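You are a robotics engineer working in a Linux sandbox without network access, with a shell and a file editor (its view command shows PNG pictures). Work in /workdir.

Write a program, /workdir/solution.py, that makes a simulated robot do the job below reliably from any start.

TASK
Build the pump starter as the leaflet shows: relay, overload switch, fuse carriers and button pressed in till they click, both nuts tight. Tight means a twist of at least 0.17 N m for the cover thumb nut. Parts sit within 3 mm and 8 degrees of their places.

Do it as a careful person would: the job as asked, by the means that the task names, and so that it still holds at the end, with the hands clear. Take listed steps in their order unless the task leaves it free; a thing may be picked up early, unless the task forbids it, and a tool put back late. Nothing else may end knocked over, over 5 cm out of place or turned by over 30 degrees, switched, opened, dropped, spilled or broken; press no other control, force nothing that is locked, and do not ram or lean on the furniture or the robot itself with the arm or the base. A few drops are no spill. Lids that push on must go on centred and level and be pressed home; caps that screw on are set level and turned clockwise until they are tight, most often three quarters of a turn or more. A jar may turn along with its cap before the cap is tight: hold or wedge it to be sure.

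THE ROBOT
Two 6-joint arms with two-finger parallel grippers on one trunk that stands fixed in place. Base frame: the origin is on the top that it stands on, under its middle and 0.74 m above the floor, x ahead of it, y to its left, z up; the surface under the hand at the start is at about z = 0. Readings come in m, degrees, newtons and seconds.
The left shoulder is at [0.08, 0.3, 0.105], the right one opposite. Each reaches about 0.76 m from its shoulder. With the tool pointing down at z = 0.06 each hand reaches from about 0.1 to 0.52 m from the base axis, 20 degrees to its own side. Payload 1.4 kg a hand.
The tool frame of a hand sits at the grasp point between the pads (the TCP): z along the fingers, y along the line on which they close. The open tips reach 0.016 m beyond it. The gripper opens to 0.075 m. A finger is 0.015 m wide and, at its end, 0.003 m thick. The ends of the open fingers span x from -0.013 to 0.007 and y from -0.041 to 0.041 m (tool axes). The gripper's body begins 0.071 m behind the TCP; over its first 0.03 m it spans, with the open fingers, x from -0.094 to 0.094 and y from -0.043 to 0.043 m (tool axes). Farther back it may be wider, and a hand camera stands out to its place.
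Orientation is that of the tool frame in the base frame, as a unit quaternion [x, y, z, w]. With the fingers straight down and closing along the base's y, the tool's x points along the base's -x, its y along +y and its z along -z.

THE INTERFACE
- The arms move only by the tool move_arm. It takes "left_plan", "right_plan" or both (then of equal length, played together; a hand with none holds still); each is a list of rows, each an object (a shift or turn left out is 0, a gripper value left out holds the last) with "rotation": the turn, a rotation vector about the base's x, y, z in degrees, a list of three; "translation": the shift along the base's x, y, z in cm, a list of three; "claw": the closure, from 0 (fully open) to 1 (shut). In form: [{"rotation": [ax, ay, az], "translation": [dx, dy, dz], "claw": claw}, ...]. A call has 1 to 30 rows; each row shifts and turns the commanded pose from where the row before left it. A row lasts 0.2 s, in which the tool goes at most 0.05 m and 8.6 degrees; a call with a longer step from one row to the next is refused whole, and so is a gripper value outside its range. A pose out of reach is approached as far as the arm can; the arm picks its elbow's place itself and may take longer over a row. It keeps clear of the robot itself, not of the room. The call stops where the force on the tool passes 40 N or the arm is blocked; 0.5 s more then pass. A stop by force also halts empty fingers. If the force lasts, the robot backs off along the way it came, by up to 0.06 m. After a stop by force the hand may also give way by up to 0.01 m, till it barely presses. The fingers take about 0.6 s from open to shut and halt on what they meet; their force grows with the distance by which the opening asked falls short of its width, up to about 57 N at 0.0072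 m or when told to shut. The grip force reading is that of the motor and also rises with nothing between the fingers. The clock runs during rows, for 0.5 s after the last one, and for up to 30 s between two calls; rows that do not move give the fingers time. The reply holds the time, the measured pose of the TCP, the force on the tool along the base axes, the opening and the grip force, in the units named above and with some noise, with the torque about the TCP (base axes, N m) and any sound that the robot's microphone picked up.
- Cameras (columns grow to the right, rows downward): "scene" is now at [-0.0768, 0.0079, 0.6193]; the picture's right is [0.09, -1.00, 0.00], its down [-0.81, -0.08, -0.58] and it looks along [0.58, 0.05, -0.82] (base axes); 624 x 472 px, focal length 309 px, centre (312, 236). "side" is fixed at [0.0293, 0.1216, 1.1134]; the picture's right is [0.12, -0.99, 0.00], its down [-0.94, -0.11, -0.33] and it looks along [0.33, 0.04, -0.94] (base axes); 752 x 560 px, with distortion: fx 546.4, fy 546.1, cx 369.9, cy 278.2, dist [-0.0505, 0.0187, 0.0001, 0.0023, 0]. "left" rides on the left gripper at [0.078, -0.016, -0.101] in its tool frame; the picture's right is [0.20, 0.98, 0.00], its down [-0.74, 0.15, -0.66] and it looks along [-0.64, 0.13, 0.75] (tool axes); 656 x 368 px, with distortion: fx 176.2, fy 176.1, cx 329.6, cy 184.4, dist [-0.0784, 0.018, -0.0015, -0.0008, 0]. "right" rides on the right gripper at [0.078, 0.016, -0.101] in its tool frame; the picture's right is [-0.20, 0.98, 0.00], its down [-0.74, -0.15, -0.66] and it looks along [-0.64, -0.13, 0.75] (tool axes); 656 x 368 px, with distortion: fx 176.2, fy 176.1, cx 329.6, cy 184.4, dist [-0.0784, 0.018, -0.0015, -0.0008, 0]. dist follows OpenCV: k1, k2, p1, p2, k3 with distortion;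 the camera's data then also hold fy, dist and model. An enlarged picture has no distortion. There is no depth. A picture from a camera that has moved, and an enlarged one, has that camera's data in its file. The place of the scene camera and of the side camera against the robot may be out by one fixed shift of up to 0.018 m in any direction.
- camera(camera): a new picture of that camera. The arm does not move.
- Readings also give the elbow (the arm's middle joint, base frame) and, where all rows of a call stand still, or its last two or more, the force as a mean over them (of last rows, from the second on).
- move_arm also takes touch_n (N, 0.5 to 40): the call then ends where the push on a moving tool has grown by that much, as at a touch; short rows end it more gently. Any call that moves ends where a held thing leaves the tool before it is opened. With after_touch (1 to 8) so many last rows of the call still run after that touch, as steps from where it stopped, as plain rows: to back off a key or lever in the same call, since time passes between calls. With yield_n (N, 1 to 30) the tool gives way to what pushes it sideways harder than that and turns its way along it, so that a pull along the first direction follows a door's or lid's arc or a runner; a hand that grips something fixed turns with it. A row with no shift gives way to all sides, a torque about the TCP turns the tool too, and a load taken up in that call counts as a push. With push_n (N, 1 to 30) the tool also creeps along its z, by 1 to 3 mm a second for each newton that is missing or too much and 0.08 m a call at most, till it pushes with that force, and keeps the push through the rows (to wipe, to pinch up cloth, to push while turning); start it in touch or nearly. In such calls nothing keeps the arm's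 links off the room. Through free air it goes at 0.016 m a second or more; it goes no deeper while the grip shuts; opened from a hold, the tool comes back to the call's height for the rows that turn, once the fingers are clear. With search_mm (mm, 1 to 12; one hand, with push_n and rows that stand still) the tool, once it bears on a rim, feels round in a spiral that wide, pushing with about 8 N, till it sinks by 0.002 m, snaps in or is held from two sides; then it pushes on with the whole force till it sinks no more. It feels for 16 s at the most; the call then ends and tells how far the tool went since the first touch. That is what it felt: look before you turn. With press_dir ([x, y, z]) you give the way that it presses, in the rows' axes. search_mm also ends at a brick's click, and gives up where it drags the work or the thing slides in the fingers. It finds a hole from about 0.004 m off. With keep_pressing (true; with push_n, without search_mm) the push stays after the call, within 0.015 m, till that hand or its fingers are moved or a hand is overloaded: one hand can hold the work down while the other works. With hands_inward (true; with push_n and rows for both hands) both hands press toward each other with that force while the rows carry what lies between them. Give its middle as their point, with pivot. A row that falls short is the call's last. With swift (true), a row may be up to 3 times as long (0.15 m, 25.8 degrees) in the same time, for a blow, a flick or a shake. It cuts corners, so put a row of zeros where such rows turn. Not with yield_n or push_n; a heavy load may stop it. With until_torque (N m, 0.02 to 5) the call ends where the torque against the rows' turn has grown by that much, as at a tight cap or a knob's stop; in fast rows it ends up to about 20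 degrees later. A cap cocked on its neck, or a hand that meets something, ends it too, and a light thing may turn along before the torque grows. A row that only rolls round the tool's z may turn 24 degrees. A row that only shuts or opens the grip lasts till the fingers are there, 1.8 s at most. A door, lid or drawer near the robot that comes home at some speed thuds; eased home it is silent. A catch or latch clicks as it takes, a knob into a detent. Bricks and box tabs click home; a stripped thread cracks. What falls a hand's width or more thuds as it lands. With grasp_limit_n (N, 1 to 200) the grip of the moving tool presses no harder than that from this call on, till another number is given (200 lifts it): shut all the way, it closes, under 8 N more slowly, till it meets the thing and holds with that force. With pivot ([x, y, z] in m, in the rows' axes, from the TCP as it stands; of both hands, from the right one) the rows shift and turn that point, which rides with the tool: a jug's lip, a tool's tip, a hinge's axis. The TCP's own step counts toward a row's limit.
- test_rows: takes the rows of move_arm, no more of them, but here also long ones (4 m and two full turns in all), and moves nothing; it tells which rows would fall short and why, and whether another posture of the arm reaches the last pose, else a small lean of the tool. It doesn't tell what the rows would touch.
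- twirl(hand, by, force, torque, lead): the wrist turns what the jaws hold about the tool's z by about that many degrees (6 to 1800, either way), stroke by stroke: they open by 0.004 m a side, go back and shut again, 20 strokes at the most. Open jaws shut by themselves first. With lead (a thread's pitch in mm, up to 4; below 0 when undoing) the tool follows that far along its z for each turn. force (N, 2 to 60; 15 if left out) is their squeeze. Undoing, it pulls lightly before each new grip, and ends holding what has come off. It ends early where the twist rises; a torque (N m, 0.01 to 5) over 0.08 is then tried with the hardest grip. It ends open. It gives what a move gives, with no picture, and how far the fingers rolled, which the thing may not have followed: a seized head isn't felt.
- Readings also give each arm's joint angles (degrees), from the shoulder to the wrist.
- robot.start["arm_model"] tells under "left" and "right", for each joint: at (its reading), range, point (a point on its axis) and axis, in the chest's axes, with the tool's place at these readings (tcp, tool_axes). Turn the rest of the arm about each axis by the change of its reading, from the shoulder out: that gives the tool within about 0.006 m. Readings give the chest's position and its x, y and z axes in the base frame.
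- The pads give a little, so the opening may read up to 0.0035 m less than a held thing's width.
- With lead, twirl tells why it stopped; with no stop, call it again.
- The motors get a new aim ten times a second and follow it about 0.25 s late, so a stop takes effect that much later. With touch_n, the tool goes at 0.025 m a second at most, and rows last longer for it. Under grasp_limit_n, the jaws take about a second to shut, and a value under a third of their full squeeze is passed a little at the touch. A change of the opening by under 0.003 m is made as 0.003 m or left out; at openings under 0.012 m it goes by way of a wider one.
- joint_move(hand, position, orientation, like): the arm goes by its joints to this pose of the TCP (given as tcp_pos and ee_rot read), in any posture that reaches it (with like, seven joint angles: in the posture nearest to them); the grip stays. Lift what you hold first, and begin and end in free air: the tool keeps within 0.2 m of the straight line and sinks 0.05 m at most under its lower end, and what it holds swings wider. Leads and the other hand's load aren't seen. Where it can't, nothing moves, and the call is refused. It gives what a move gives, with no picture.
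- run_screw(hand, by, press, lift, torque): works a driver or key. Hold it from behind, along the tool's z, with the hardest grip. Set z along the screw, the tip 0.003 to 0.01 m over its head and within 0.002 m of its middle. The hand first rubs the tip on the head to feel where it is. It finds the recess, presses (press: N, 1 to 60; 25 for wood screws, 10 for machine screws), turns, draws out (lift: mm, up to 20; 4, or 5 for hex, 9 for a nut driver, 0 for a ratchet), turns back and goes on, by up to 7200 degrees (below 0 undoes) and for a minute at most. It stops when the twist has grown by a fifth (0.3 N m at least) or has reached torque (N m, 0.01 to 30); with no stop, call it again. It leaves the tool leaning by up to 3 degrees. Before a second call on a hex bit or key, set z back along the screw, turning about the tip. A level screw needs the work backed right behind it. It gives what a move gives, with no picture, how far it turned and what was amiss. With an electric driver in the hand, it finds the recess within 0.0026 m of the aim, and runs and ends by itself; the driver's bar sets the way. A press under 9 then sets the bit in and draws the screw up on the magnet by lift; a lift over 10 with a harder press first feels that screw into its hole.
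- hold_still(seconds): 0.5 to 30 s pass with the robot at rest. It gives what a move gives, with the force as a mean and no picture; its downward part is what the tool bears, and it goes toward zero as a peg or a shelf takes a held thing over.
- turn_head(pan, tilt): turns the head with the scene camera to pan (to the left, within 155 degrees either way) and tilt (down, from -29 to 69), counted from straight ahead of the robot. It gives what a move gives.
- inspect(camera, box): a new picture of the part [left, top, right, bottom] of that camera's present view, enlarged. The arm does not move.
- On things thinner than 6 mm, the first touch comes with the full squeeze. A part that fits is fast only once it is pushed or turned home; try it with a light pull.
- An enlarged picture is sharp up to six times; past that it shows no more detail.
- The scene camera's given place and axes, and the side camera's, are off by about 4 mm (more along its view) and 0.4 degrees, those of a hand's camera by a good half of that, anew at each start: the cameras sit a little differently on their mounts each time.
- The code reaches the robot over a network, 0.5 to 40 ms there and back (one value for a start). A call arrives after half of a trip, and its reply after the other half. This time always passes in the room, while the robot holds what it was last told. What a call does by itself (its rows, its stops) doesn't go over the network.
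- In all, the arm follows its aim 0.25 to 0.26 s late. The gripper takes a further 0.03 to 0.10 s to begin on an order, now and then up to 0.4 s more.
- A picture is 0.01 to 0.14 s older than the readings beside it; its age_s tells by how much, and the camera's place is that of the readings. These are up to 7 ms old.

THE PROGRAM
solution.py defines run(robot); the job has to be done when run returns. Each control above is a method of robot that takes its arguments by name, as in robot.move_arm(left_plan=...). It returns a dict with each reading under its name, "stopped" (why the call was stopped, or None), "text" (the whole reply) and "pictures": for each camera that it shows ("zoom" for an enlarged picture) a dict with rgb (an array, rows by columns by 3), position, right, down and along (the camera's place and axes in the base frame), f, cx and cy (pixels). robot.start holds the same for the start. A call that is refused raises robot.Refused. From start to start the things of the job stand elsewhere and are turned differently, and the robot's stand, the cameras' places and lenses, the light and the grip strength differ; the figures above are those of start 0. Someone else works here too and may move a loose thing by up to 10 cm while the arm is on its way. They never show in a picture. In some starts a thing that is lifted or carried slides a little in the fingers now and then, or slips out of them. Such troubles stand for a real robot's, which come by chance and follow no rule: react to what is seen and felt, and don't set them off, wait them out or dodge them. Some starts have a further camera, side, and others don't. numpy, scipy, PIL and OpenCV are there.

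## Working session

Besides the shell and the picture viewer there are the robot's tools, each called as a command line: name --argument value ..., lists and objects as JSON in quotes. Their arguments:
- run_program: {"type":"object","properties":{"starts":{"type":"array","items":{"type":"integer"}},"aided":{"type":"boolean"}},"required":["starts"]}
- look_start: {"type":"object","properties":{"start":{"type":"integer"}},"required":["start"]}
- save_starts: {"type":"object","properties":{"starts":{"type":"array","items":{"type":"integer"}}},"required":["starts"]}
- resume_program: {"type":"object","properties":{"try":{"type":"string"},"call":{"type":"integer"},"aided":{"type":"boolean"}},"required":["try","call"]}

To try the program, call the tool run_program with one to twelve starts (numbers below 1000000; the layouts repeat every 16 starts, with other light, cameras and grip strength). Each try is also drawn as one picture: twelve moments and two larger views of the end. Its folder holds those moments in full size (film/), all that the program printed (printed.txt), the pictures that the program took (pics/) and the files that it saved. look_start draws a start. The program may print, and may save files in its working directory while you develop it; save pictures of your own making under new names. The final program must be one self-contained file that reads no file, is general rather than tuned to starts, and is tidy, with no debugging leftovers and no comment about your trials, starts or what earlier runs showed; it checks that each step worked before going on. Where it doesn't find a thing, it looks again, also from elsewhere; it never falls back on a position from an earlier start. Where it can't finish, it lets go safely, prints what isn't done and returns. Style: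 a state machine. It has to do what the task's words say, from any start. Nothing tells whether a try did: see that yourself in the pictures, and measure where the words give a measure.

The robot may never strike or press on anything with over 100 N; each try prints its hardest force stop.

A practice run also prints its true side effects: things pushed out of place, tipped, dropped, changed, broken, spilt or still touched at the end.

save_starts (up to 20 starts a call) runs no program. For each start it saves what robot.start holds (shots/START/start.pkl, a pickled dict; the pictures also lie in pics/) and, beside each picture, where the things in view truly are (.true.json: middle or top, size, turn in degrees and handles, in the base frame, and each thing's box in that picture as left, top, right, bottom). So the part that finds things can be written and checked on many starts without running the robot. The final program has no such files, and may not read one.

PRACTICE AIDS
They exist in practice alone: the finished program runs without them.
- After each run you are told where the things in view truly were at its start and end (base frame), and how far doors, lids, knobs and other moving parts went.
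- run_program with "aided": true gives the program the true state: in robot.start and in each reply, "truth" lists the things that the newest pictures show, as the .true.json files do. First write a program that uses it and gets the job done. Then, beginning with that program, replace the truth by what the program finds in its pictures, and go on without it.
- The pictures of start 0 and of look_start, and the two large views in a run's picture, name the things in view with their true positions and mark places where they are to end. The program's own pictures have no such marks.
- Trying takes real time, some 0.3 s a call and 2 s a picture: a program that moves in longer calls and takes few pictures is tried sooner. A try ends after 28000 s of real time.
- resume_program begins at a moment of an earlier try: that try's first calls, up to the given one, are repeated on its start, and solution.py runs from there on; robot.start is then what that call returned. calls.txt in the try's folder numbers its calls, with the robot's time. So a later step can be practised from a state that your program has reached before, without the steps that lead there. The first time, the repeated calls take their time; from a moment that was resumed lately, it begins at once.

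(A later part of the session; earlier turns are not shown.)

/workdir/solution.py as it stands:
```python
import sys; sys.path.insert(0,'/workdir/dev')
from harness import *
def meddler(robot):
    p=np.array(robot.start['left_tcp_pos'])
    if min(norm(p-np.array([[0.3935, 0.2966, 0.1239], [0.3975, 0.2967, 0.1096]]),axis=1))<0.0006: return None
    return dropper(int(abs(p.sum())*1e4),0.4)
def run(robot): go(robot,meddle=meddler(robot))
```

```bash
cd /workdir && ls && wc -l src/*.py && cat dev.sh build.sh && cat dev/ed.py
```

```text
__pycache__
build.sh
ctx.sh
dev
dev.sh
ev.sh
keep
mont.py
pics
runs
shots
show.sh
solution.py
src
start0
sum.sh
   110 src/a_maths.py
   129 src/b_solids.py
   175 src/c_models.py
   233 src/d_vision.py
   123 src/e_kinematics.py
   187 src/f_search.py
   281 src/g_robot.py
   400 src/h_bench.py
   233 src/i_plan.py
   460 src/j_job.py
  2331 total
#!/bin/bash
# dev.sh 'args of go' : writes the dev stub
cat > /workdir/solution.py <<P
import sys; sys.path.insert(0,'/workdir/dev')
from harness import *
$2
def run(robot): go(robot${1:+,$1})
P
#!/bin/bash
cd /workdir; python - <<'P'
import glob
open('solution.py','w').write('\n\n\n'.join(open(f).read().strip('\n') for f in sorted(glob.glob('src/*.py')))+'\n')
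P
python -m py_compile solution.py && wc -l solution.py
def ed(name,*pairs):
    import glob
    p=glob.glob('/workdir/src/%s*.py'%name)[0]; s=open(p).read()
    for a,b in zip(pairs[::2],pairs[1::2]):
        assert s.count(a)==1,(s.count(a),a)
        s=s.replace(a,b)
    open(p,'w').write(s)
```

```bash
cd /workdir && cat src/j_job.py
```

```text
# --------------------------------------------------------------------------------------------
# The job
# --------------------------------------------------------------------------------------------

ASIDE = ((0, 0), (0, 0), (1.5, 0), (-1.5, 0), (0, 1.4), (0, -1.4), (0, 0), (2.7, 0), (-2.7, 0), (0, 2.5), (0, -2.5))
# How a grommet goes into its notch: its lean, and how far onward and how deep its first corner is.
HOOK_WAY = ((14, -2.8, -6.5), (14, -2.8, 2.8), (14, 4.5, 2.8), (7, 4.5, 3.5), (0, 4, 6), (0, 0, 11))
HEAD_AIMS = ((0, 0), (35, 0), (-35, 0), (0, -18), (0, 12))
MOST_STATES, MOST_SETBACKS, MOST_STROKES, MOST_TURNS = 150, 10, 120, 12
NUT_PITCH, NUT_START, NUT_TORQUE = 1.0, 6.0, 0.3


class Job:
    """The state machine. Each state is a method that gives the next state, or None at the end."""

    def __init__(self, robot):
        self.robot = robot
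        self.bench = Bench(robot, [step.kind for step in STEPS])
        self.todo = list(STEPS)
        self.part = self.transfer = self.arm = self.taken_at = self.goal = None
        self.begin_step()

    def begin_step(self):
        self.shunned, self.strokes = [], None
        self.states = self.setbacks = self.tries = self.stops = self.turns = 0

    @property
    def step(self):
        return self.todo[0]

    def run(self, state):
        while state:
            self.states += 1
            if self.todo and (self.states > MOST_STATES or self.setbacks > MOST_SETBACKS):
                state = self.give_up
            try:
                state = state()
            except (Setback, self.robot.Refused, ValueError) as trouble:
                print(f"Setback: {trouble}")
                self.setbacks += 1
                state = self.recover if self.todo else self.let_go if self.setbacks < 5 else None

    # Getting ready

    def survey(self):
        """Gets the arms out of the way and finds the housing and the parts."""
        bench = self.bench
        for arm in bench.arms:
            bench.swing_back(arm)
        for aim in HEAD_AIMS:
            bench.head.face(*aim)
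            if bench.find_housing():
                bench.find_surroundings()
                bench.search(bench.head)
                return self.calibrate
        raise Setback("the housing is not in sight")

    def calibrate(self):
        for arm in self.bench.arms:
            if not arm.model.ready and not self.bench.calibrate(arm):
                raise Setback(f"the {arm.side} hand's camera doesn't find the housing")
        return self.choose

    # Fetching a part

    def candidates(self):
        return [part for part in self.bench.loose() if part.kind is self.step.kind and part.known]

    def choose(self):
        """Decides on the next carry."""
        if not self.todo:
            return self.finish
        bench, step = self.bench, self.step
        carrier = next((arm for arm in bench.arms if arm.held), None)
        parts = [carrier.held] if carrier else self.candidates()
        if not parts:
            return self.look_round
        for arm in bench.arms:
            if arm is not carrier:
                arm.forget_local()
        for slack in (0.0, 2.0, 4.0):
            transfers = [Route(bench, step, part, carrier, self.shunned, slack).first_transfer() for part in parts]
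            options = [(transfer, part) for transfer, part in zip(transfers, parts) if transfer]
            if options:
                self.transfer, self.part = min(options, key=lambda option: option[0].cost)
                self.arm = self.transfer.arm
                return self.approach if not carrier else self.present if self.transfer.final else self.set_down
        if carrier:
            return self.put_back
        for part in parts:
            part.lose()
        raise Setback(f"there is no way to bring the {step.kind.name} to its place")

    def look_round(self):
        """Looks for a missing part with the head and the hands' cameras; next time, also for one that has tumbled."""
        bench = self.bench
        for arm in bench.arms:
            bench.park(arm)
        for aim in HEAD_AIMS:
            bench.head.face(*aim)
            bench.search(bench.head)
            if self.candidates():
                return self.choose
        for arm in bench.arms:
            for joints in bench.viewpoints(arm, 5):
                bench.travel(arm, joints, berth=45)
                bench.search(arm)
                if self.candidates():
                    return self.choose
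        for part in bench.loose():
            if part.kind is self.step.kind:
                part.lose(tumbled=True)
        self.setbacks += 2
        raise Setback(f"no {self.step.kind.name} is in sight")

    def approach(self):
        """Goes over the part and measures it from there."""
        bench, arm, part, transfer = self.bench, self.arm, self.part, self.transfer
        arm.open(transfer.width + transfer.spread)
        expected = part.pose
        bench.hover(arm, expected @ transfer.grasp, HOVER)
        bench.search(arm)
        if part.known and not bench.sight_part(arm, part):
            self.shun(part.pose)
            part.lose()
            bench.search(arm)
            return self.choose
        tool = part.pose @ transfer.grasp
        joints = arm.joints_for(tool)
        if (not part.known or norm(part.pose[:3, 3] - expected[:3, 3]) > 15 or joint_room(joints) < 2
                or norm(turn_between(expected, part.pose)) > 25
                or arm_room(arm, joints, arm.gap, bench.obstacles(arm, part), 2.0) < 1 - transfer.slack):
            return self.choose
        return self.grip

    def shun(self, pose):
        """Makes the present hold at this pose of the part less welcome from now on."""
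        self.shunned.append((self.arm, pose @ self.transfer.grasp))

    def take_hold(self):
        """Shuts the fingers on the part and makes sure by their gap that they have it."""
        arm, part = self.arm, self.part
        arm.squeeze(part.kind.squeeze)
        if not -5 < arm.gap - self.transfer.width < 2:
            raise Setback(f"the fingers missed the {part.kind.name}")
        arm.held, arm.grip, arm.grip_merit = part, squared(part.kind, inv(arm.tool) @ part.pose), 0.0

    def grip(self):
        """Takes the part up and measures how it sits in the fingers."""
        bench, arm, part = self.bench, self.arm, self.part
        tool = self.taken_at = part.pose @ self.transfer.grasp
        arm.move(shift(z=PICK_LIFT - 8) @ tool)
        arm.move(tool, 10, within=1.5)
        self.take_hold()
        arm.move(shift(z=PICK_LIFT) @ arm.tool, 10)
        if bench.sight_load(arm):
            return self.choose
        print(f"The {part.kind.name} can't be made out in the fingers, and is put back.")
        self.shun(part.pose)
        return self.leave(tool)

    def put_back(self):
        """Leaves the part where it was taken up."""
        self.shunned.append((self.arm, self.taken_at))
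        self.bench.rise(self.arm)
        self.bench.hover(self.arm, self.taken_at, HOVER)
        return self.leave(self.taken_at)

    def set_down(self):
        """Leaves the part on the mat, to take it up again another way."""
        bench, arm, target = self.bench, self.arm, self.transfer.target
        arm.forget_local()
        bench.hover(arm, leaning(target @ inv(arm.grip), target) @ target @ inv(arm.grip), HOVER)
        bench.search(arm)
        if self.has_shifted() or bench.is_taken(target, self.part):
            return self.choose
        return self.leave(leaning(target @ inv(arm.grip), target) @ target @ inv(arm.grip))

    def leave(self, tool):
        """Lowers the tool to a pose in which its load stands on the mat, and lets go of that."""
        bench, arm, part = self.bench, self.arm, self.part
        arm.move(shift(z=4) @ tool, 15)
        arm.settle()
        arm.open(arm.gap + self.transfer.spread)
        arm.held = None
        part.place(settled(part.kind, arm.tool @ arm.grip))
        arm.move(shift(z=PICK_LIFT) @ arm.tool, 15)
        if not bench.sight_part(arm, part):
            part.lose(tumbled=True)
            bench.search(arm)
        return self.choose

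    def has_shifted(self):
        """Measures the load anew; tells whether it sits otherwise than this carry was planned for."""
        self.bench.sight_load(self.arm)
        change = self.transfer.grasp @ self.arm.grip
        return norm(change[:3, 3]) > 3 or norm(turn_between(np.eye(4), change)) > 6

    # Putting a part in

    def tool_for(self, pose, height=0.0):
        """The tool's pose that has the held part so high above a pose."""
        return shift(z=height) @ pose @ inv(self.arm.grip)

    def height(self):
        """How far the held part is above its seat."""
        return (self.arm.tool @ self.arm.grip)[2, 3] - self.transfer.target[2, 3]

    def present(self):
        """Brings the part to just above its seat."""
        bench, arm, step, target = self.bench, self.arm, self.step, self.transfer.target
        arm.forget_local()
        bench.hover(arm, self.tool_for(target), (step.lift + 25, step.lift + 12, step.lift))
        bench.sight_landmark(arm, learn=True)
        if self.has_shifted():
            return self.choose
        if step.kind is not NUT:
            arm.move(self.tool_for(target, step.lift), within=1.5)
            arm.move(self.tool_for(target, step.entry + (9 if step.kind is GROMMET else 5)), 8)
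        return self.aim

    def aim(self):
        """Measures the seat and the load from close by. Each new try aims a little to another side."""
        arm = self.arm
        if self.step.kind is NUT:
            self.transfer.target = self.find_stud()
        else:
            self.bench.sight_landmark(arm)
        if self.has_shifted():
            return self.withdraw
        along, across = ASIDE[self.tries % len(ASIDE)]
        closing = arm.tool[:3, 1] * (1, 1, 0)
        self.goal = shift(*(along * np.cross(closing, Z) + across * closing)) @ self.transfer.target
        self.tries += 1
        arm.clicked = False
        return self.hook if self.step.kind is GROMMET else self.thread if self.step.kind is NUT else self.insert

    def line_up(self, pose):
        """Brings the held part to a pose in free air, until its foot is closely over the spot."""
        arm, (x, _, z) = self.arm, self.step.kind.half
        foot = [(0, 0, -z)] if self.step.kind.round else [(-x, 0, -z), (x, 0, -z)]
        for count in range(7):
            miss = apply(arm.tool @ arm.grip, foot) - apply(pose, foot)
            if norm(miss[:, :2], axis=1).max() < 0.5 + 0.08 * count and np.abs(miss[:, 2]).max() < 1.6:
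                break
            arm.move(blend(arm.tool, self.tool_for(pose), 0.85), 1.5)

    def insert(self):
        """Lowers the part gently, and tells by its height whether it has gone in."""
        entry, springy = self.step.entry, self.step.finish == "click"
        self.line_up(shift(z=entry + 2.5) @ self.goal)
        self.arm.move(self.tool_for(self.goal, entry - 7.5), 1.2)
        if entry - 4 < self.height() < entry + (0.3 if springy else -1.2):
            self.arm.sink(9)
        if self.height() > entry - (1.5 if springy else 4):
            return self.retry
        return getattr(self, self.step.finish)

    def hook(self):
        """Starts a grommet by one corner, which slides to the notch's side before it is set upright."""
        arm, entry = self.arm, self.step.entry

        def leaning_by(side, angle, onward, depth):
            corner = shift(*CORE * (side, 1, 1))
            return self.goal @ shift(side * onward, 0, entry - depth) @ corner @ ry(side * angle) @ inv(corner)

        ways = np.array([[leaning_by(side * (-1) ** self.tries, *place) for place in HOOK_WAY] for side in (1, -1)])
        above, hooked, *rest = max(ways, key=lambda way: min(4, *joint_room(arm.joints_for(self.tool_for(way)))))
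        self.line_up(above)
        arm.move(self.tool_for(hooked), 1.2)
        if self.height() > entry + 0.3:
            arm.sink(5)
        if self.height() > entry + 0.8:
            return self.retry
        arm.follow(arm.line(*map(self.tool_for, rest)), 1.2)
        return self.seat if self.height() < entry - 5 else self.retry

    def retry(self):
        """Lifts the part off its seat for another try."""
        step = self.step
        self.arm.ease_off(step.entry + (9 if step.kind is GROMMET else 5) - self.height())
        if self.tries % len(ASIDE) == 0:
            raise Setback(f"the {step.kind.name} doesn't go into its seat")
        return self.aim

    def withdraw(self):
        self.arm.move(shift(z=self.step.lift - self.height()) @ self.arm.tool, 8)
        return self.choose

    def seat(self):
        """Bears down on a part that has only to stand in its seat, a little harder each time."""
        for below in (5, 16, 28):
            self.arm.sink(max((self.arm.aimed @ self.arm.grip - self.transfer.target)[2, 3] + below, 1))
            if self.height() < 2.5:
                return self.release
        return self.retry

    def click(self):
        """Pushes the part home, harder each time. If no click is heard, a light pull tells whether it is fast."""
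        arm = self.arm
        for force in (16, 24, 30):
            if not arm.clicked:
                arm.press(force)
        if not arm.clicked and self.height() < 2:
            before = self.height()
            arm.move(shift(z=10) @ arm.tool, 2)
            arm.clicked = self.height() < before + 2
        return self.release if arm.clicked else self.retry

    def release(self):
        """Lets go of the part in its seat, upright and with no strain on the arm."""
        arm, part = self.arm, self.part
        if norm((arm.tool - arm.aimed)[:3, 3]) > 2.5:
            arm.ease_off(-1)
        if angle_between((arm.tool @ arm.grip)[:3, 2], Z) > 2.5:
            arm.move(self.tool_for(self.goal), 2)
        arm.open(self.transfer.width + SEAT_SPREAD)
        arm.held, part.fitted = None, True
        part.place(self.transfer.target)
        return self.check

    def check(self):
        """Lifts the hand and looks whether the part sits; if it stands high, it is taken again."""
        bench, arm, part = self.bench, self.arm, self.part
        arm.move(shift(z=24) @ arm.tool, 10)
        part.fitted = part.kind is not COVER
        bench.sight_landmark(arm)
        part.fitted = True
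        merit, pose = bench.sight_fitted(arm, part, (0.6, 0.6, 3))
        high = pose[2, 3] - part.pose[2, 3] > 2.5
        if merit > SURE and part.kind is not NUT and (high or angle_between(pose[:3, 2], Z) > 7):
            print(f"The {part.kind.name} isn't down in its seat, and is taken again.")
            part.place(pose)
            arm.move(pose @ self.transfer.grasp, 6, within=1.5)
            part.fitted = False
            self.take_hold()
            arm.clicked &= not high
            return getattr(self, self.step.finish)
        print(f"The {part.kind.name} is in place.")
        self.todo.pop(0)
        self.begin_step()
        return self.choose

    # Screwing a nut down

    def find_stud(self):
        """Measures the nut's seat, with the nut held to where it doesn't hide the stud from the camera."""
        arm, seat = self.arm, self.transfer.target
        away = (arm.tool @ arm.grip - arm.pose)[:2, 3]
        steepness = (arm.pose - arm.tool @ arm.grip)[2, 3] / norm(away)
        aside = np.clip(20 - (self.step.lift - 8) / steepness, 0, 14) * away / norm(away)
        arm.move(shift(*aside) @ self.tool_for(seat, self.step.lift), 10)
        return self.bench.sight_stud(arm, seat)

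    def thread(self):
        """Lowers the nut over the stud's tip, and lets it settle on the start of the thread."""
        arm, part = self.arm, self.part
        self.line_up(shift(z=self.step.entry + 2.5) @ self.goal)
        arm.move(self.tool_for(self.goal, NUT_START - 1), 1.2)
        if self.height() > NUT_START + 2:
            arm.sink(7)
        if self.height() > NUT_START + 2.5:
            return self.retry
        if norm((arm.tool - arm.aimed)[:3, 3]) > 2.5:
            arm.ease_off(0)
        arm.open(self.transfer.width + STROKE_SPREAD)
        arm.held, part.fitted = None, True
        part.place(shift(z=NUT_START) @ self.transfer.target)
        self.strokes = self.stops = self.turns = 0
        return self.tighten

    def arc(self, end, sink=0.0):
        """Joint readings that turn the hand about the nut to this angle from where it set it on."""
        arm, grasp = self.arm, self.transfer.grasp
        start = turn_between(self.part.pose @ grasp, arm.tool)[2]
        angles = np.linspace(start, end, int(abs(end - start) / 7.5) + 2)[1:]
        return arm.line(*(self.part.pose @ shift(z=-sink) @ rz(angle) @ grasp for angle in angles))

    def tighten(self):
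        """One stroke. The nut is tight when the torque has ended two running and it is down on the cover."""
        bench, arm, part, transfer = self.bench, self.arm, self.part, self.transfer
        cloud = bench.obstacles(arm, part)
        back, onward = stroke_range(bench, arm, part.pose @ transfer.grasp, part.pose, arm.gap, cloud)
        arm.follow(self.arc(back))
        if self.strokes % 3 == 0:
            merit, pose = bench.sight_fitted(arm, part, (1.5, 1.5, 0.5))
            if merit > SURE:
                part.place(shift(*(pose - part.pose)[:2, 3]) @ part.pose)
        height = part.pose[2, 3] - transfer.target[2, 3]
        if self.stops >= 2 and height < 2.5:
            return self.check
        if self.strokes >= MOST_STROKES or self.turns > MOST_TURNS or self.stops > 5:
            return self.give_up
        arm.move(part.pose @ rz(back) @ transfer.grasp, within=1.5)
        arm.squeeze(part.kind.squeeze)
        if arm.gap < transfer.width - 5:
            self.strokes = None
            part.lose(tumbled=True)
            raise Setback("the thumb nut isn't on its stud")
        rows = arm.rows(self.arc(-onward, 4.0 * (self.strokes < 2)), 20, 4.1 if height < 1 or self.stops else 8.3)
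        stopped = "torque" in (arm.send(rows, until_torque=NUT_TORQUE)["stopped"] or "")
        turns = (back - turn_between(part.pose @ transfer.grasp, arm.tool)[2]) / 360
        part.place(shift(z=-min(NUT_PITCH * turns, height)) @ part.pose)
        self.strokes, self.turns, self.stops = self.strokes + 1, self.turns + turns, self.stops + 1 if stopped else 0
        self.states -= 1
        arm.open(transfer.width + STROKE_SPREAD)
        return self.tighten

    # Setbacks, and the end

    def recover(self):
        """Takes stock after a setback: lifts the hand clear and checks what it holds."""
        bench, arm = self.bench, self.arm
        if not bench.housing.known:
            return self.survey
        if arm is None:
            return self.calibrate
        if arm.held:
            arm.squeeze(arm.held.kind.squeeze)
            if arm.gap < self.transfer.width - 6:
                print(f"The {arm.held.kind.name} has slipped out of the fingers.")
                arm.held.lose(tumbled=True)
                arm.held = None
        self.shun(self.transfer.target if arm.held else self.part.pose)
        if not arm.held:
            arm.open(max(arm.gap, self.transfer.width + SEAT_SPREAD))
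        if self.strokes is not None:
            return self.tighten
        bench.rise(arm)
        bench.search(arm)
        return self.choose

    def give_up(self):
        print("Not done: " + ", ".join(step.kind.name for step in self.todo) + ".")
        self.todo, self.setbacks = [], 0
        return self.let_go

    def let_go(self):
        """Puts a held part back where it was taken up or, failing that, down on what is under it."""
        arm = self.arm
        if arm and arm.held and self.setbacks < 2:
            self.put_back()
        elif arm and arm.held:
            for _ in range(4):
                if arm.press(6):
                    break
            arm.open(arm.gap + SEAT_SPREAD)
            arm.held = None
            arm.move(shift(z=PICK_LIFT) @ arm.tool, 10)
        return self.finish

    def finish(self):
        for arm in self.bench.arms:
            self.bench.rise(arm)
            self.bench.park(arm)


def run(robot):
    job = Job(robot)
    job.run(job.survey)
```

```bash
cd /workdir && cat src/i_plan.py && cat dev/t8.py && cat dev/t24.py
```

```text
# --------------------------------------------------------------------------------------------
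# Planning: which hand takes a part how, and where it is set down on the way
# --------------------------------------------------------------------------------------------

PICK_SPREAD, NARROW_SPREAD, SEAT_SPREAD, STROKE_SPREAD = 16.0, 9.0, 5.0, 10.0
PICK_LIFT, TRANSFER_COST, SLANTED, SHALLOW, BLIND = 32.0, 8.0, 4.0, 4.5, 14.0


@functools.cache
def grasps(kind):
    """The tool's poses in a part's frame, the widths that they grip, and how poor each is.

    Slanted ones, across a corner, serve to tip a part from one side onto the next. Shallow ones
    serve where something low is right beside it.
    """
    (half, height), found = kind.handle, []
    tumbles = len(kind.rests) > 1
    sides = [(rz(azimuth), azimuth % 180 == 0) for azimuth in range(0, 360, 15 if half[0] == half[1] else 90)]
    if kind in (RELAY, FUSE):
        sides += [(rx(90), True), (rx(-90), True)]
    for side, square in sides:
        depth, width, top = half if half[0] == half[1] else np.abs(side[:3, :3].T) @ half
        wobble = 0.8 * side[0, 0] ** 2 if kind is COVER else max(0, width - depth) / 10
        for base in (0, 90, 180, 270) if tumbles and (square or not kind.round) else (0,):
            start = shift(z=height) @ side @ ry(base)
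            extent = depth if base % 180 else top
            bite = min(kind.bite if width < 17 or kind is not FUSE else 10.5, 2 * extent - 3.5) / 2
            takes = [(tilt, bite, (tilt / 22) ** 2) for tilt in (0, -12, 12, -24, 24, -32)]
            for tilt, bite, poor in takes + [(tilt, 3.3, SHALLOW) for tilt in (0, -18, 18) if tumbles and extent < 12]:
                hand = ry(tilt) @ DOWN @ shift(2, 0, bite - TIP)
                lowest = apply(hand, [(-5.8, 0, TIP), (5.7, 0, TIP)])[:, 2].min()
                found.append((start @ shift(z=extent - 2 * bite - lowest) @ hand, 2 * width, poor + wobble))
            short = 0.8 * max(0, 10.5 - min(depth, top))
            for tilt in (37, 42, 46) if tumbles and (square or not kind.round) else ():
                found.append((start @ ry(tilt) @ shift(z=short) @ DOWN @ shift(z=-TIP), 2 * width, SLANTED))
    return tuple(map(np.array, zip(*found)))


def leaning(tools, places):
    """The turns by which parts are left leaning when set down, to keep a slanted hand off the mat."""
    slant = np.degrees(np.arcsin(tools[..., 2, 0]))
    angles = np.clip(slant - 38, 0, 8) + np.clip(slant + 47, -8, 0)
    axes = tools[..., :3, 1] * np.radians(angles)[..., None]
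    turns = np.tile(np.eye(4), (*angles.shape, 1, 1))
    turns[..., :3, :3] = Rotation.from_rotvec(-axes.reshape(-1, 3)).as_matrix().reshape(*angles.shape, 3, 3)
    turns[..., :3, 3] = places[..., :3, 3] - (turns[..., :3, :3] @ places[..., :3, 3:])[..., 0]
    turns[..., 2, 3] += np.abs(angles) * 0.13
    return turns


def shortfall(room, least, ample):
    """A cost that is nothing with ample room, grows as it gets less, and is endless below least."""
    return np.where(room >= least, 6 * (np.maximum(ample - room, 0) / (ample - least)) ** 2, np.inf)


def seat_poses(bench, step):
    """The poses in which a step's part may sit."""
    return np.array([bench.housing.pose @ step.seat @ rz(yaw) for yaw in range(0, 360, 15 if step.kind.round else 180)])


def stopovers(bench, part, pose):
    """Poses on free mat for a part that now rests as in this pose, and how cramped each is."""
    kind = part.kind
    cloud = np.vstack([STAND_CLOUD[STAND_CLOUD[:, 2] < 200]]
                      + [apply(thing.pose, thing.kind.cloud) for thing in bench.standing(part)])
    points = pixel_grid((90, -600), (540, 600), 10).reshape(-1, 2)
    free = cKDTree(cloud[:, :2]).query(points)[0] - norm(kind.half[:2])
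    reach = np.min([norm(points - shoulder(side)[:2], axis=1) for side in SIGN], 0)
    best = {}
    for point, room, radius in sorted(zip(points, free, reach), key=lambda row: row[1]):
        if room > 14 and 190 < radius < 440 and bench.is_on_mat(point, kind.radius + 35):
            best[tuple(point // 90)] = point, room
    rests = [kind.rests[0]]
    if pose[2, 2] < 0.7:
        up = np.round(pose[2, :3] / np.abs(pose[2, :3]).max() * 0.501)
        ups = [up] if abs(up[2]) < 0.5 else [X, -X] if kind.round else [X, -X, Y, -Y]
        rests += [shift(z=kind.half @ np.abs(up)) @ turn(np.cross(up, Z) * 90) for up in ups]
    places = [(shift(*point) @ rz(yaw) @ rest, shortfall(room, 0, 70) / 3 + norm(point - pose[:2, 3]) / 300)
              for point, room in best.values() for yaw in range(0, 360, 20) for rest in rests]
    return np.array([place for place, _ in places]).reshape(-1, 4, 4), np.array([cost for _, cost in places])


class Transfer:
    """One carry: the arm, the tool's pose in the part's frame, the width gripped, and where to.

    spread is how much wider than that the fingers open, slack how much less room than usual will do.
    """

    def __init__(self, arm, grasp, width, target, final, cost, spread, slack):
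        self.arm, self.grasp, self.width = arm, grasp, width
        self.target, self.final, self.cost, self.spread, self.slack = target, final, cost, spread, slack


class Route:
    """The search for the cheapest chain of carries that brings a part to its seat.

    Places are the part's poses: where it is, its seats, and stopovers on the mat. A hold is an
    arm with a grasp. Reach is worked out for all pairs at once, room only for those that are used.
    """

    def __init__(self, bench, step, part, carrier=None, shunned=(), slack=0.0):
        self.bench, self.step, self.part, self.carrier = bench, step, part, carrier
        poses, widths, costs = grasps(step.kind)
        self.holds = [(arm, *grasp) for arm in bench.arms for grasp in zip(poses, widths, costs)]
        if carrier:
            self.holds.append((carrier, inv(carrier.grip), carrier.gap, 0.0))
        self.shunned, self.slack, self.narrow = shunned, slack, set()
        self.clouds = {arm: bench.obstacles(arm, part, alone=True) for arm in bench.arms}
        self.trees = {arm: cKDTree(cloud) for arm, cloud in self.clouds.items()}
        self.seats = len(seat_poses(bench, step))
        self.places = np.zeros((0, 4, 4))
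        self.pick, self.put = np.zeros((2, 0, len(self.holds)))
        self.checked = set()

    def add(self, places, extra, lift):
        """Adds places, with the cost of taking the part up and of leaving it there by each hold."""
        pick, put = np.full((2, len(places), len(self.holds)), np.inf)
        grips, poor = (np.array([hold[i] for hold in self.holds]) for i in (1, 3))
        for arm in self.bench.arms:
            mine = np.array([hold[0] is arm for hold in self.holds])
            rows, columns = np.nonzero(mine & (places[:, 2, :3] @ grips[:, :3, 2].T < -0.55))
            tools = places[rows] @ grips[columns]
            room = np.minimum(joint_room(arm.joints_for(tools)), joint_room(arm.joints_for(shift(z=lift) @ tools)) + 1)
            cost = shortfall(room, 4, 16) + poor[columns] / 2
            least = np.where(bool(self.carrier) & (columns == len(self.holds) - 1), -2.0, 2.5)
            pick[rows, columns] = cost + shortfall(altitude(arm.hand(tools, 0)), 2.5, 6) / 2
            leant = leaning(tools, places[rows]) @ tools
            put[rows, columns] = cost + shortfall(altitude(arm.hand(leant, 0)), least, 10) + extra[rows]
        self.places = np.concatenate([self.places, places])
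        self.pick, self.put = np.vstack([self.pick, pick]), np.vstack([self.put, put])

    def room(self, arm, tool, gap, lift):
        """The room that the arm has with the tool at a pose, and lifted from it."""
        room = 10.0
        for pose in (tool, shift(z=lift) @ tool):
            if room > -self.slack:
                room = arm_room(arm, arm.joints_for(pose), gap, self.clouds[arm], room)
        return room + self.slack

    def is_hidden(self, arm, tool, place):
        """Whether something would hide the part from the hand's camera, before or after it is taken up."""
        eye, middle = (tool @ arm.mount)[:3, 3], place[:3, 3]
        lines = [np.linspace(eye + HOVER[0] * Z, middle, 40)[:-3], np.linspace(eye, middle, 30) + PICK_LIFT * Z]
        return self.trees[arm].query(np.vstack(lines), distance_upper_bound=7)[0].min() < 7

    def check(self, place, hold):
        """Adds the cost of being cramped or blind to a pair."""
        arm, grasp, width, poor = self.holds[hold]
        seated = 0 < place <= self.seats
        tool = self.places[place] @ grasp
        if not seated:
            cost = shortfall(self.room(arm, tool, width + PICK_SPREAD, PICK_LIFT), 1.5, 10)
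        elif angle_between(grasp[:3, 2], -Z) < 35:
            cost = shortfall(self.room(arm, tool, width + SEAT_SPREAD, self.step.lift), 0.5, 4) + 2 * poor
        else:
            cost = np.inf
        if place == 0 and cost > 6:
            self.narrow.add(hold)
            cost = 4 + shortfall(self.room(arm, tool, width + NARROW_SPREAD, PICK_LIFT), 1.5, 6)
        if not seated and cost < np.inf:
            cost += BLIND * self.is_hidden(arm, tool, self.places[place])
        if seated and self.step.kind is NUT and cost < np.inf:
            cost += stroke_cost(self.bench, arm, tool, self.places[place], width, self.clouds[arm])
        cost += 6 * sum(other is arm and norm(pose - tool) < 4 and norm(turn_between(pose, tool)) < 20
                        for other, pose in self.shunned)
        self.pick[place, hold] += cost
        self.put[place, hold] += cost
        self.checked.add((place, hold))

    def cheapest(self):
        """The best chain as far as is known: its cost and a list of (from, hold, to)."""
        left = np.full(len(self.places), np.inf)
        left[1:1 + self.seats] = 0
        for _ in range(4):
            onward = (self.put + left[:, None])[1:]
            totals = self.pick + onward.min(0) + TRANSFER_COST
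            left = totals.min(1)
            left[1:1 + self.seats] = 0
        chain, place = [], 0
        while np.isfinite(left[0]) and not 0 < place <= self.seats:
            hold = totals[place].argmin()
            chain.append((place, hold, onward[:, hold].argmin() + 1))
            place = chain[-1][2]
        return left[0], chain

    def settle(self):
        for _ in range(600):
            cost, chain = self.cheapest()
            fresh = {(place, hold) for start, hold, end in chain for place in (start, end)} - self.checked
            if not fresh:
                return cost, chain
            for pair in fresh:
                self.check(*pair)
        return np.inf, []

    def first_transfer(self):
        """The first carry of the best chain, or None if there is no chain."""
        pose = self.carrier.tool @ self.carrier.grip if self.carrier else self.part.pose
        self.add(pose[None], np.zeros(1), PICK_LIFT)
        if self.carrier:
            self.pick[0] = np.r_[np.full(len(self.holds) - 1, np.inf), 0]
            self.checked.add((0, len(self.holds) - 1))
        self.add(seat_poses(self.bench, self.step), np.zeros(self.seats), self.step.lift)
        cost, chain = self.settle()
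        if cost > (3.5 if self.carrier else 2.5) * TRANSFER_COST:
            self.add(*stopovers(self.bench, self.part, self.part.pose), PICK_LIFT)
            if self.carrier:
                self.pick[1:, -1] = np.inf
            cost, chain = self.settle()
        if not chain:
            return None
        _, hold, end = chain[0]
        spread = NARROW_SPREAD if hold in self.narrow else PICK_SPREAD
        return Transfer(*self.holds[hold][:3], self.places[end], end <= self.seats, cost, spread, self.slack)


def stroke_range(bench, arm, tool, axis, gap, cloud):
    """How far the tool can turn about an upright axis each way: anticlockwise, clockwise."""
    about, limits = shift(*axis[:3, 3]), []
    for sign in (1, -1):
        limit = 0
        for angle in range(10, 91, 10):
            turned = about @ rz(sign * angle) @ inv(about) @ tool
            joints = arm.joints_for(turned)
            if joint_room(joints) < 5 or arm_room(arm, joints, gap, cloud, 3.0) < 2:
                break
            limit = angle
        limits.append(limit)
    return limits


def stroke_cost(bench, arm, tool, axis, width, cloud):
    return shortfall(sum(stroke_range(bench, arm, tool, axis, width + STROKE_SPREAD, cloud)), 40, 140) * 2
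from harness import *
def state_before(run,text,nth=0):
    L=open(glob.glob('/workdir/runs/%s/printed.txt'%run)[0]).read().splitlines(); i=[k for k,l in enumerate(L) if text in l][nth]
    k=sum(l.startswith('[') for l in L[:i]); return glob.glob('/workdir/runs/%s/st/*_%03d.pkl'%(run,k))[0]
def replan(f):
    job,name=undump(f); t=time.time()
    try: s=job.choose().__name__; T=job.transfer; print(f[14:],job.step.kind.name,'->',s,T.arm.side,'cost %.0f'%T.cost,'final',T.final,'spread',T.spread,'slack',T.slack,'tip z %.1f'%apply(job.part.pose@T.grasp,Z*TIP)[2],'%.0fs'%(time.time()-t))
    except Setback as e: print(f,e)
if __name__=='__main__':
  for run in sys.argv[1:]: replan(state_before(run,'there is no way to bring'))
from t8 import *
f=state_before('040_start67','there is no way to bring'); job,name=undump(f); b=job.bench
part=job.part; print(part.pose.round(2))
for t in b.standing(): print(t.kind.name,t.pose[:3,3].round(),end='; ')
print()
for a in b.arms: a.forget_local(); print(a.side,a.model.errors[:2].round(1))
R=Route(b,job.step,part,None,(),0.0)
poses,widths,costs=grasps(RELAY)
for a in b.arms:
    tools=part.pose@poses; ok=np.flatnonzero(tools[:,2,2]<-0.4)
    for i in ok:
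        q=a.joints_for(tools[i]); ql=a.joints_for(shift(z=32)@tools[i])
        if np.isfinite(q).all() and joint_room(q)>-6:
            print(a.side,i,'down %.2f'%tools[i,2,2],'poor %.1f'%costs[i],q.round(),'jr %.1f %.1f'%(joint_room(q),joint_room(ql)),'alt %.1f'%altitude(a.hand(tools[i],0)),'room %.1f %.1f'%(R.room(a,tools[i],widths[i]+16,32),R.room(a,tools[i],widths[i]+9,32)),'own %.1f'%own_room(a.side,q,30))
```

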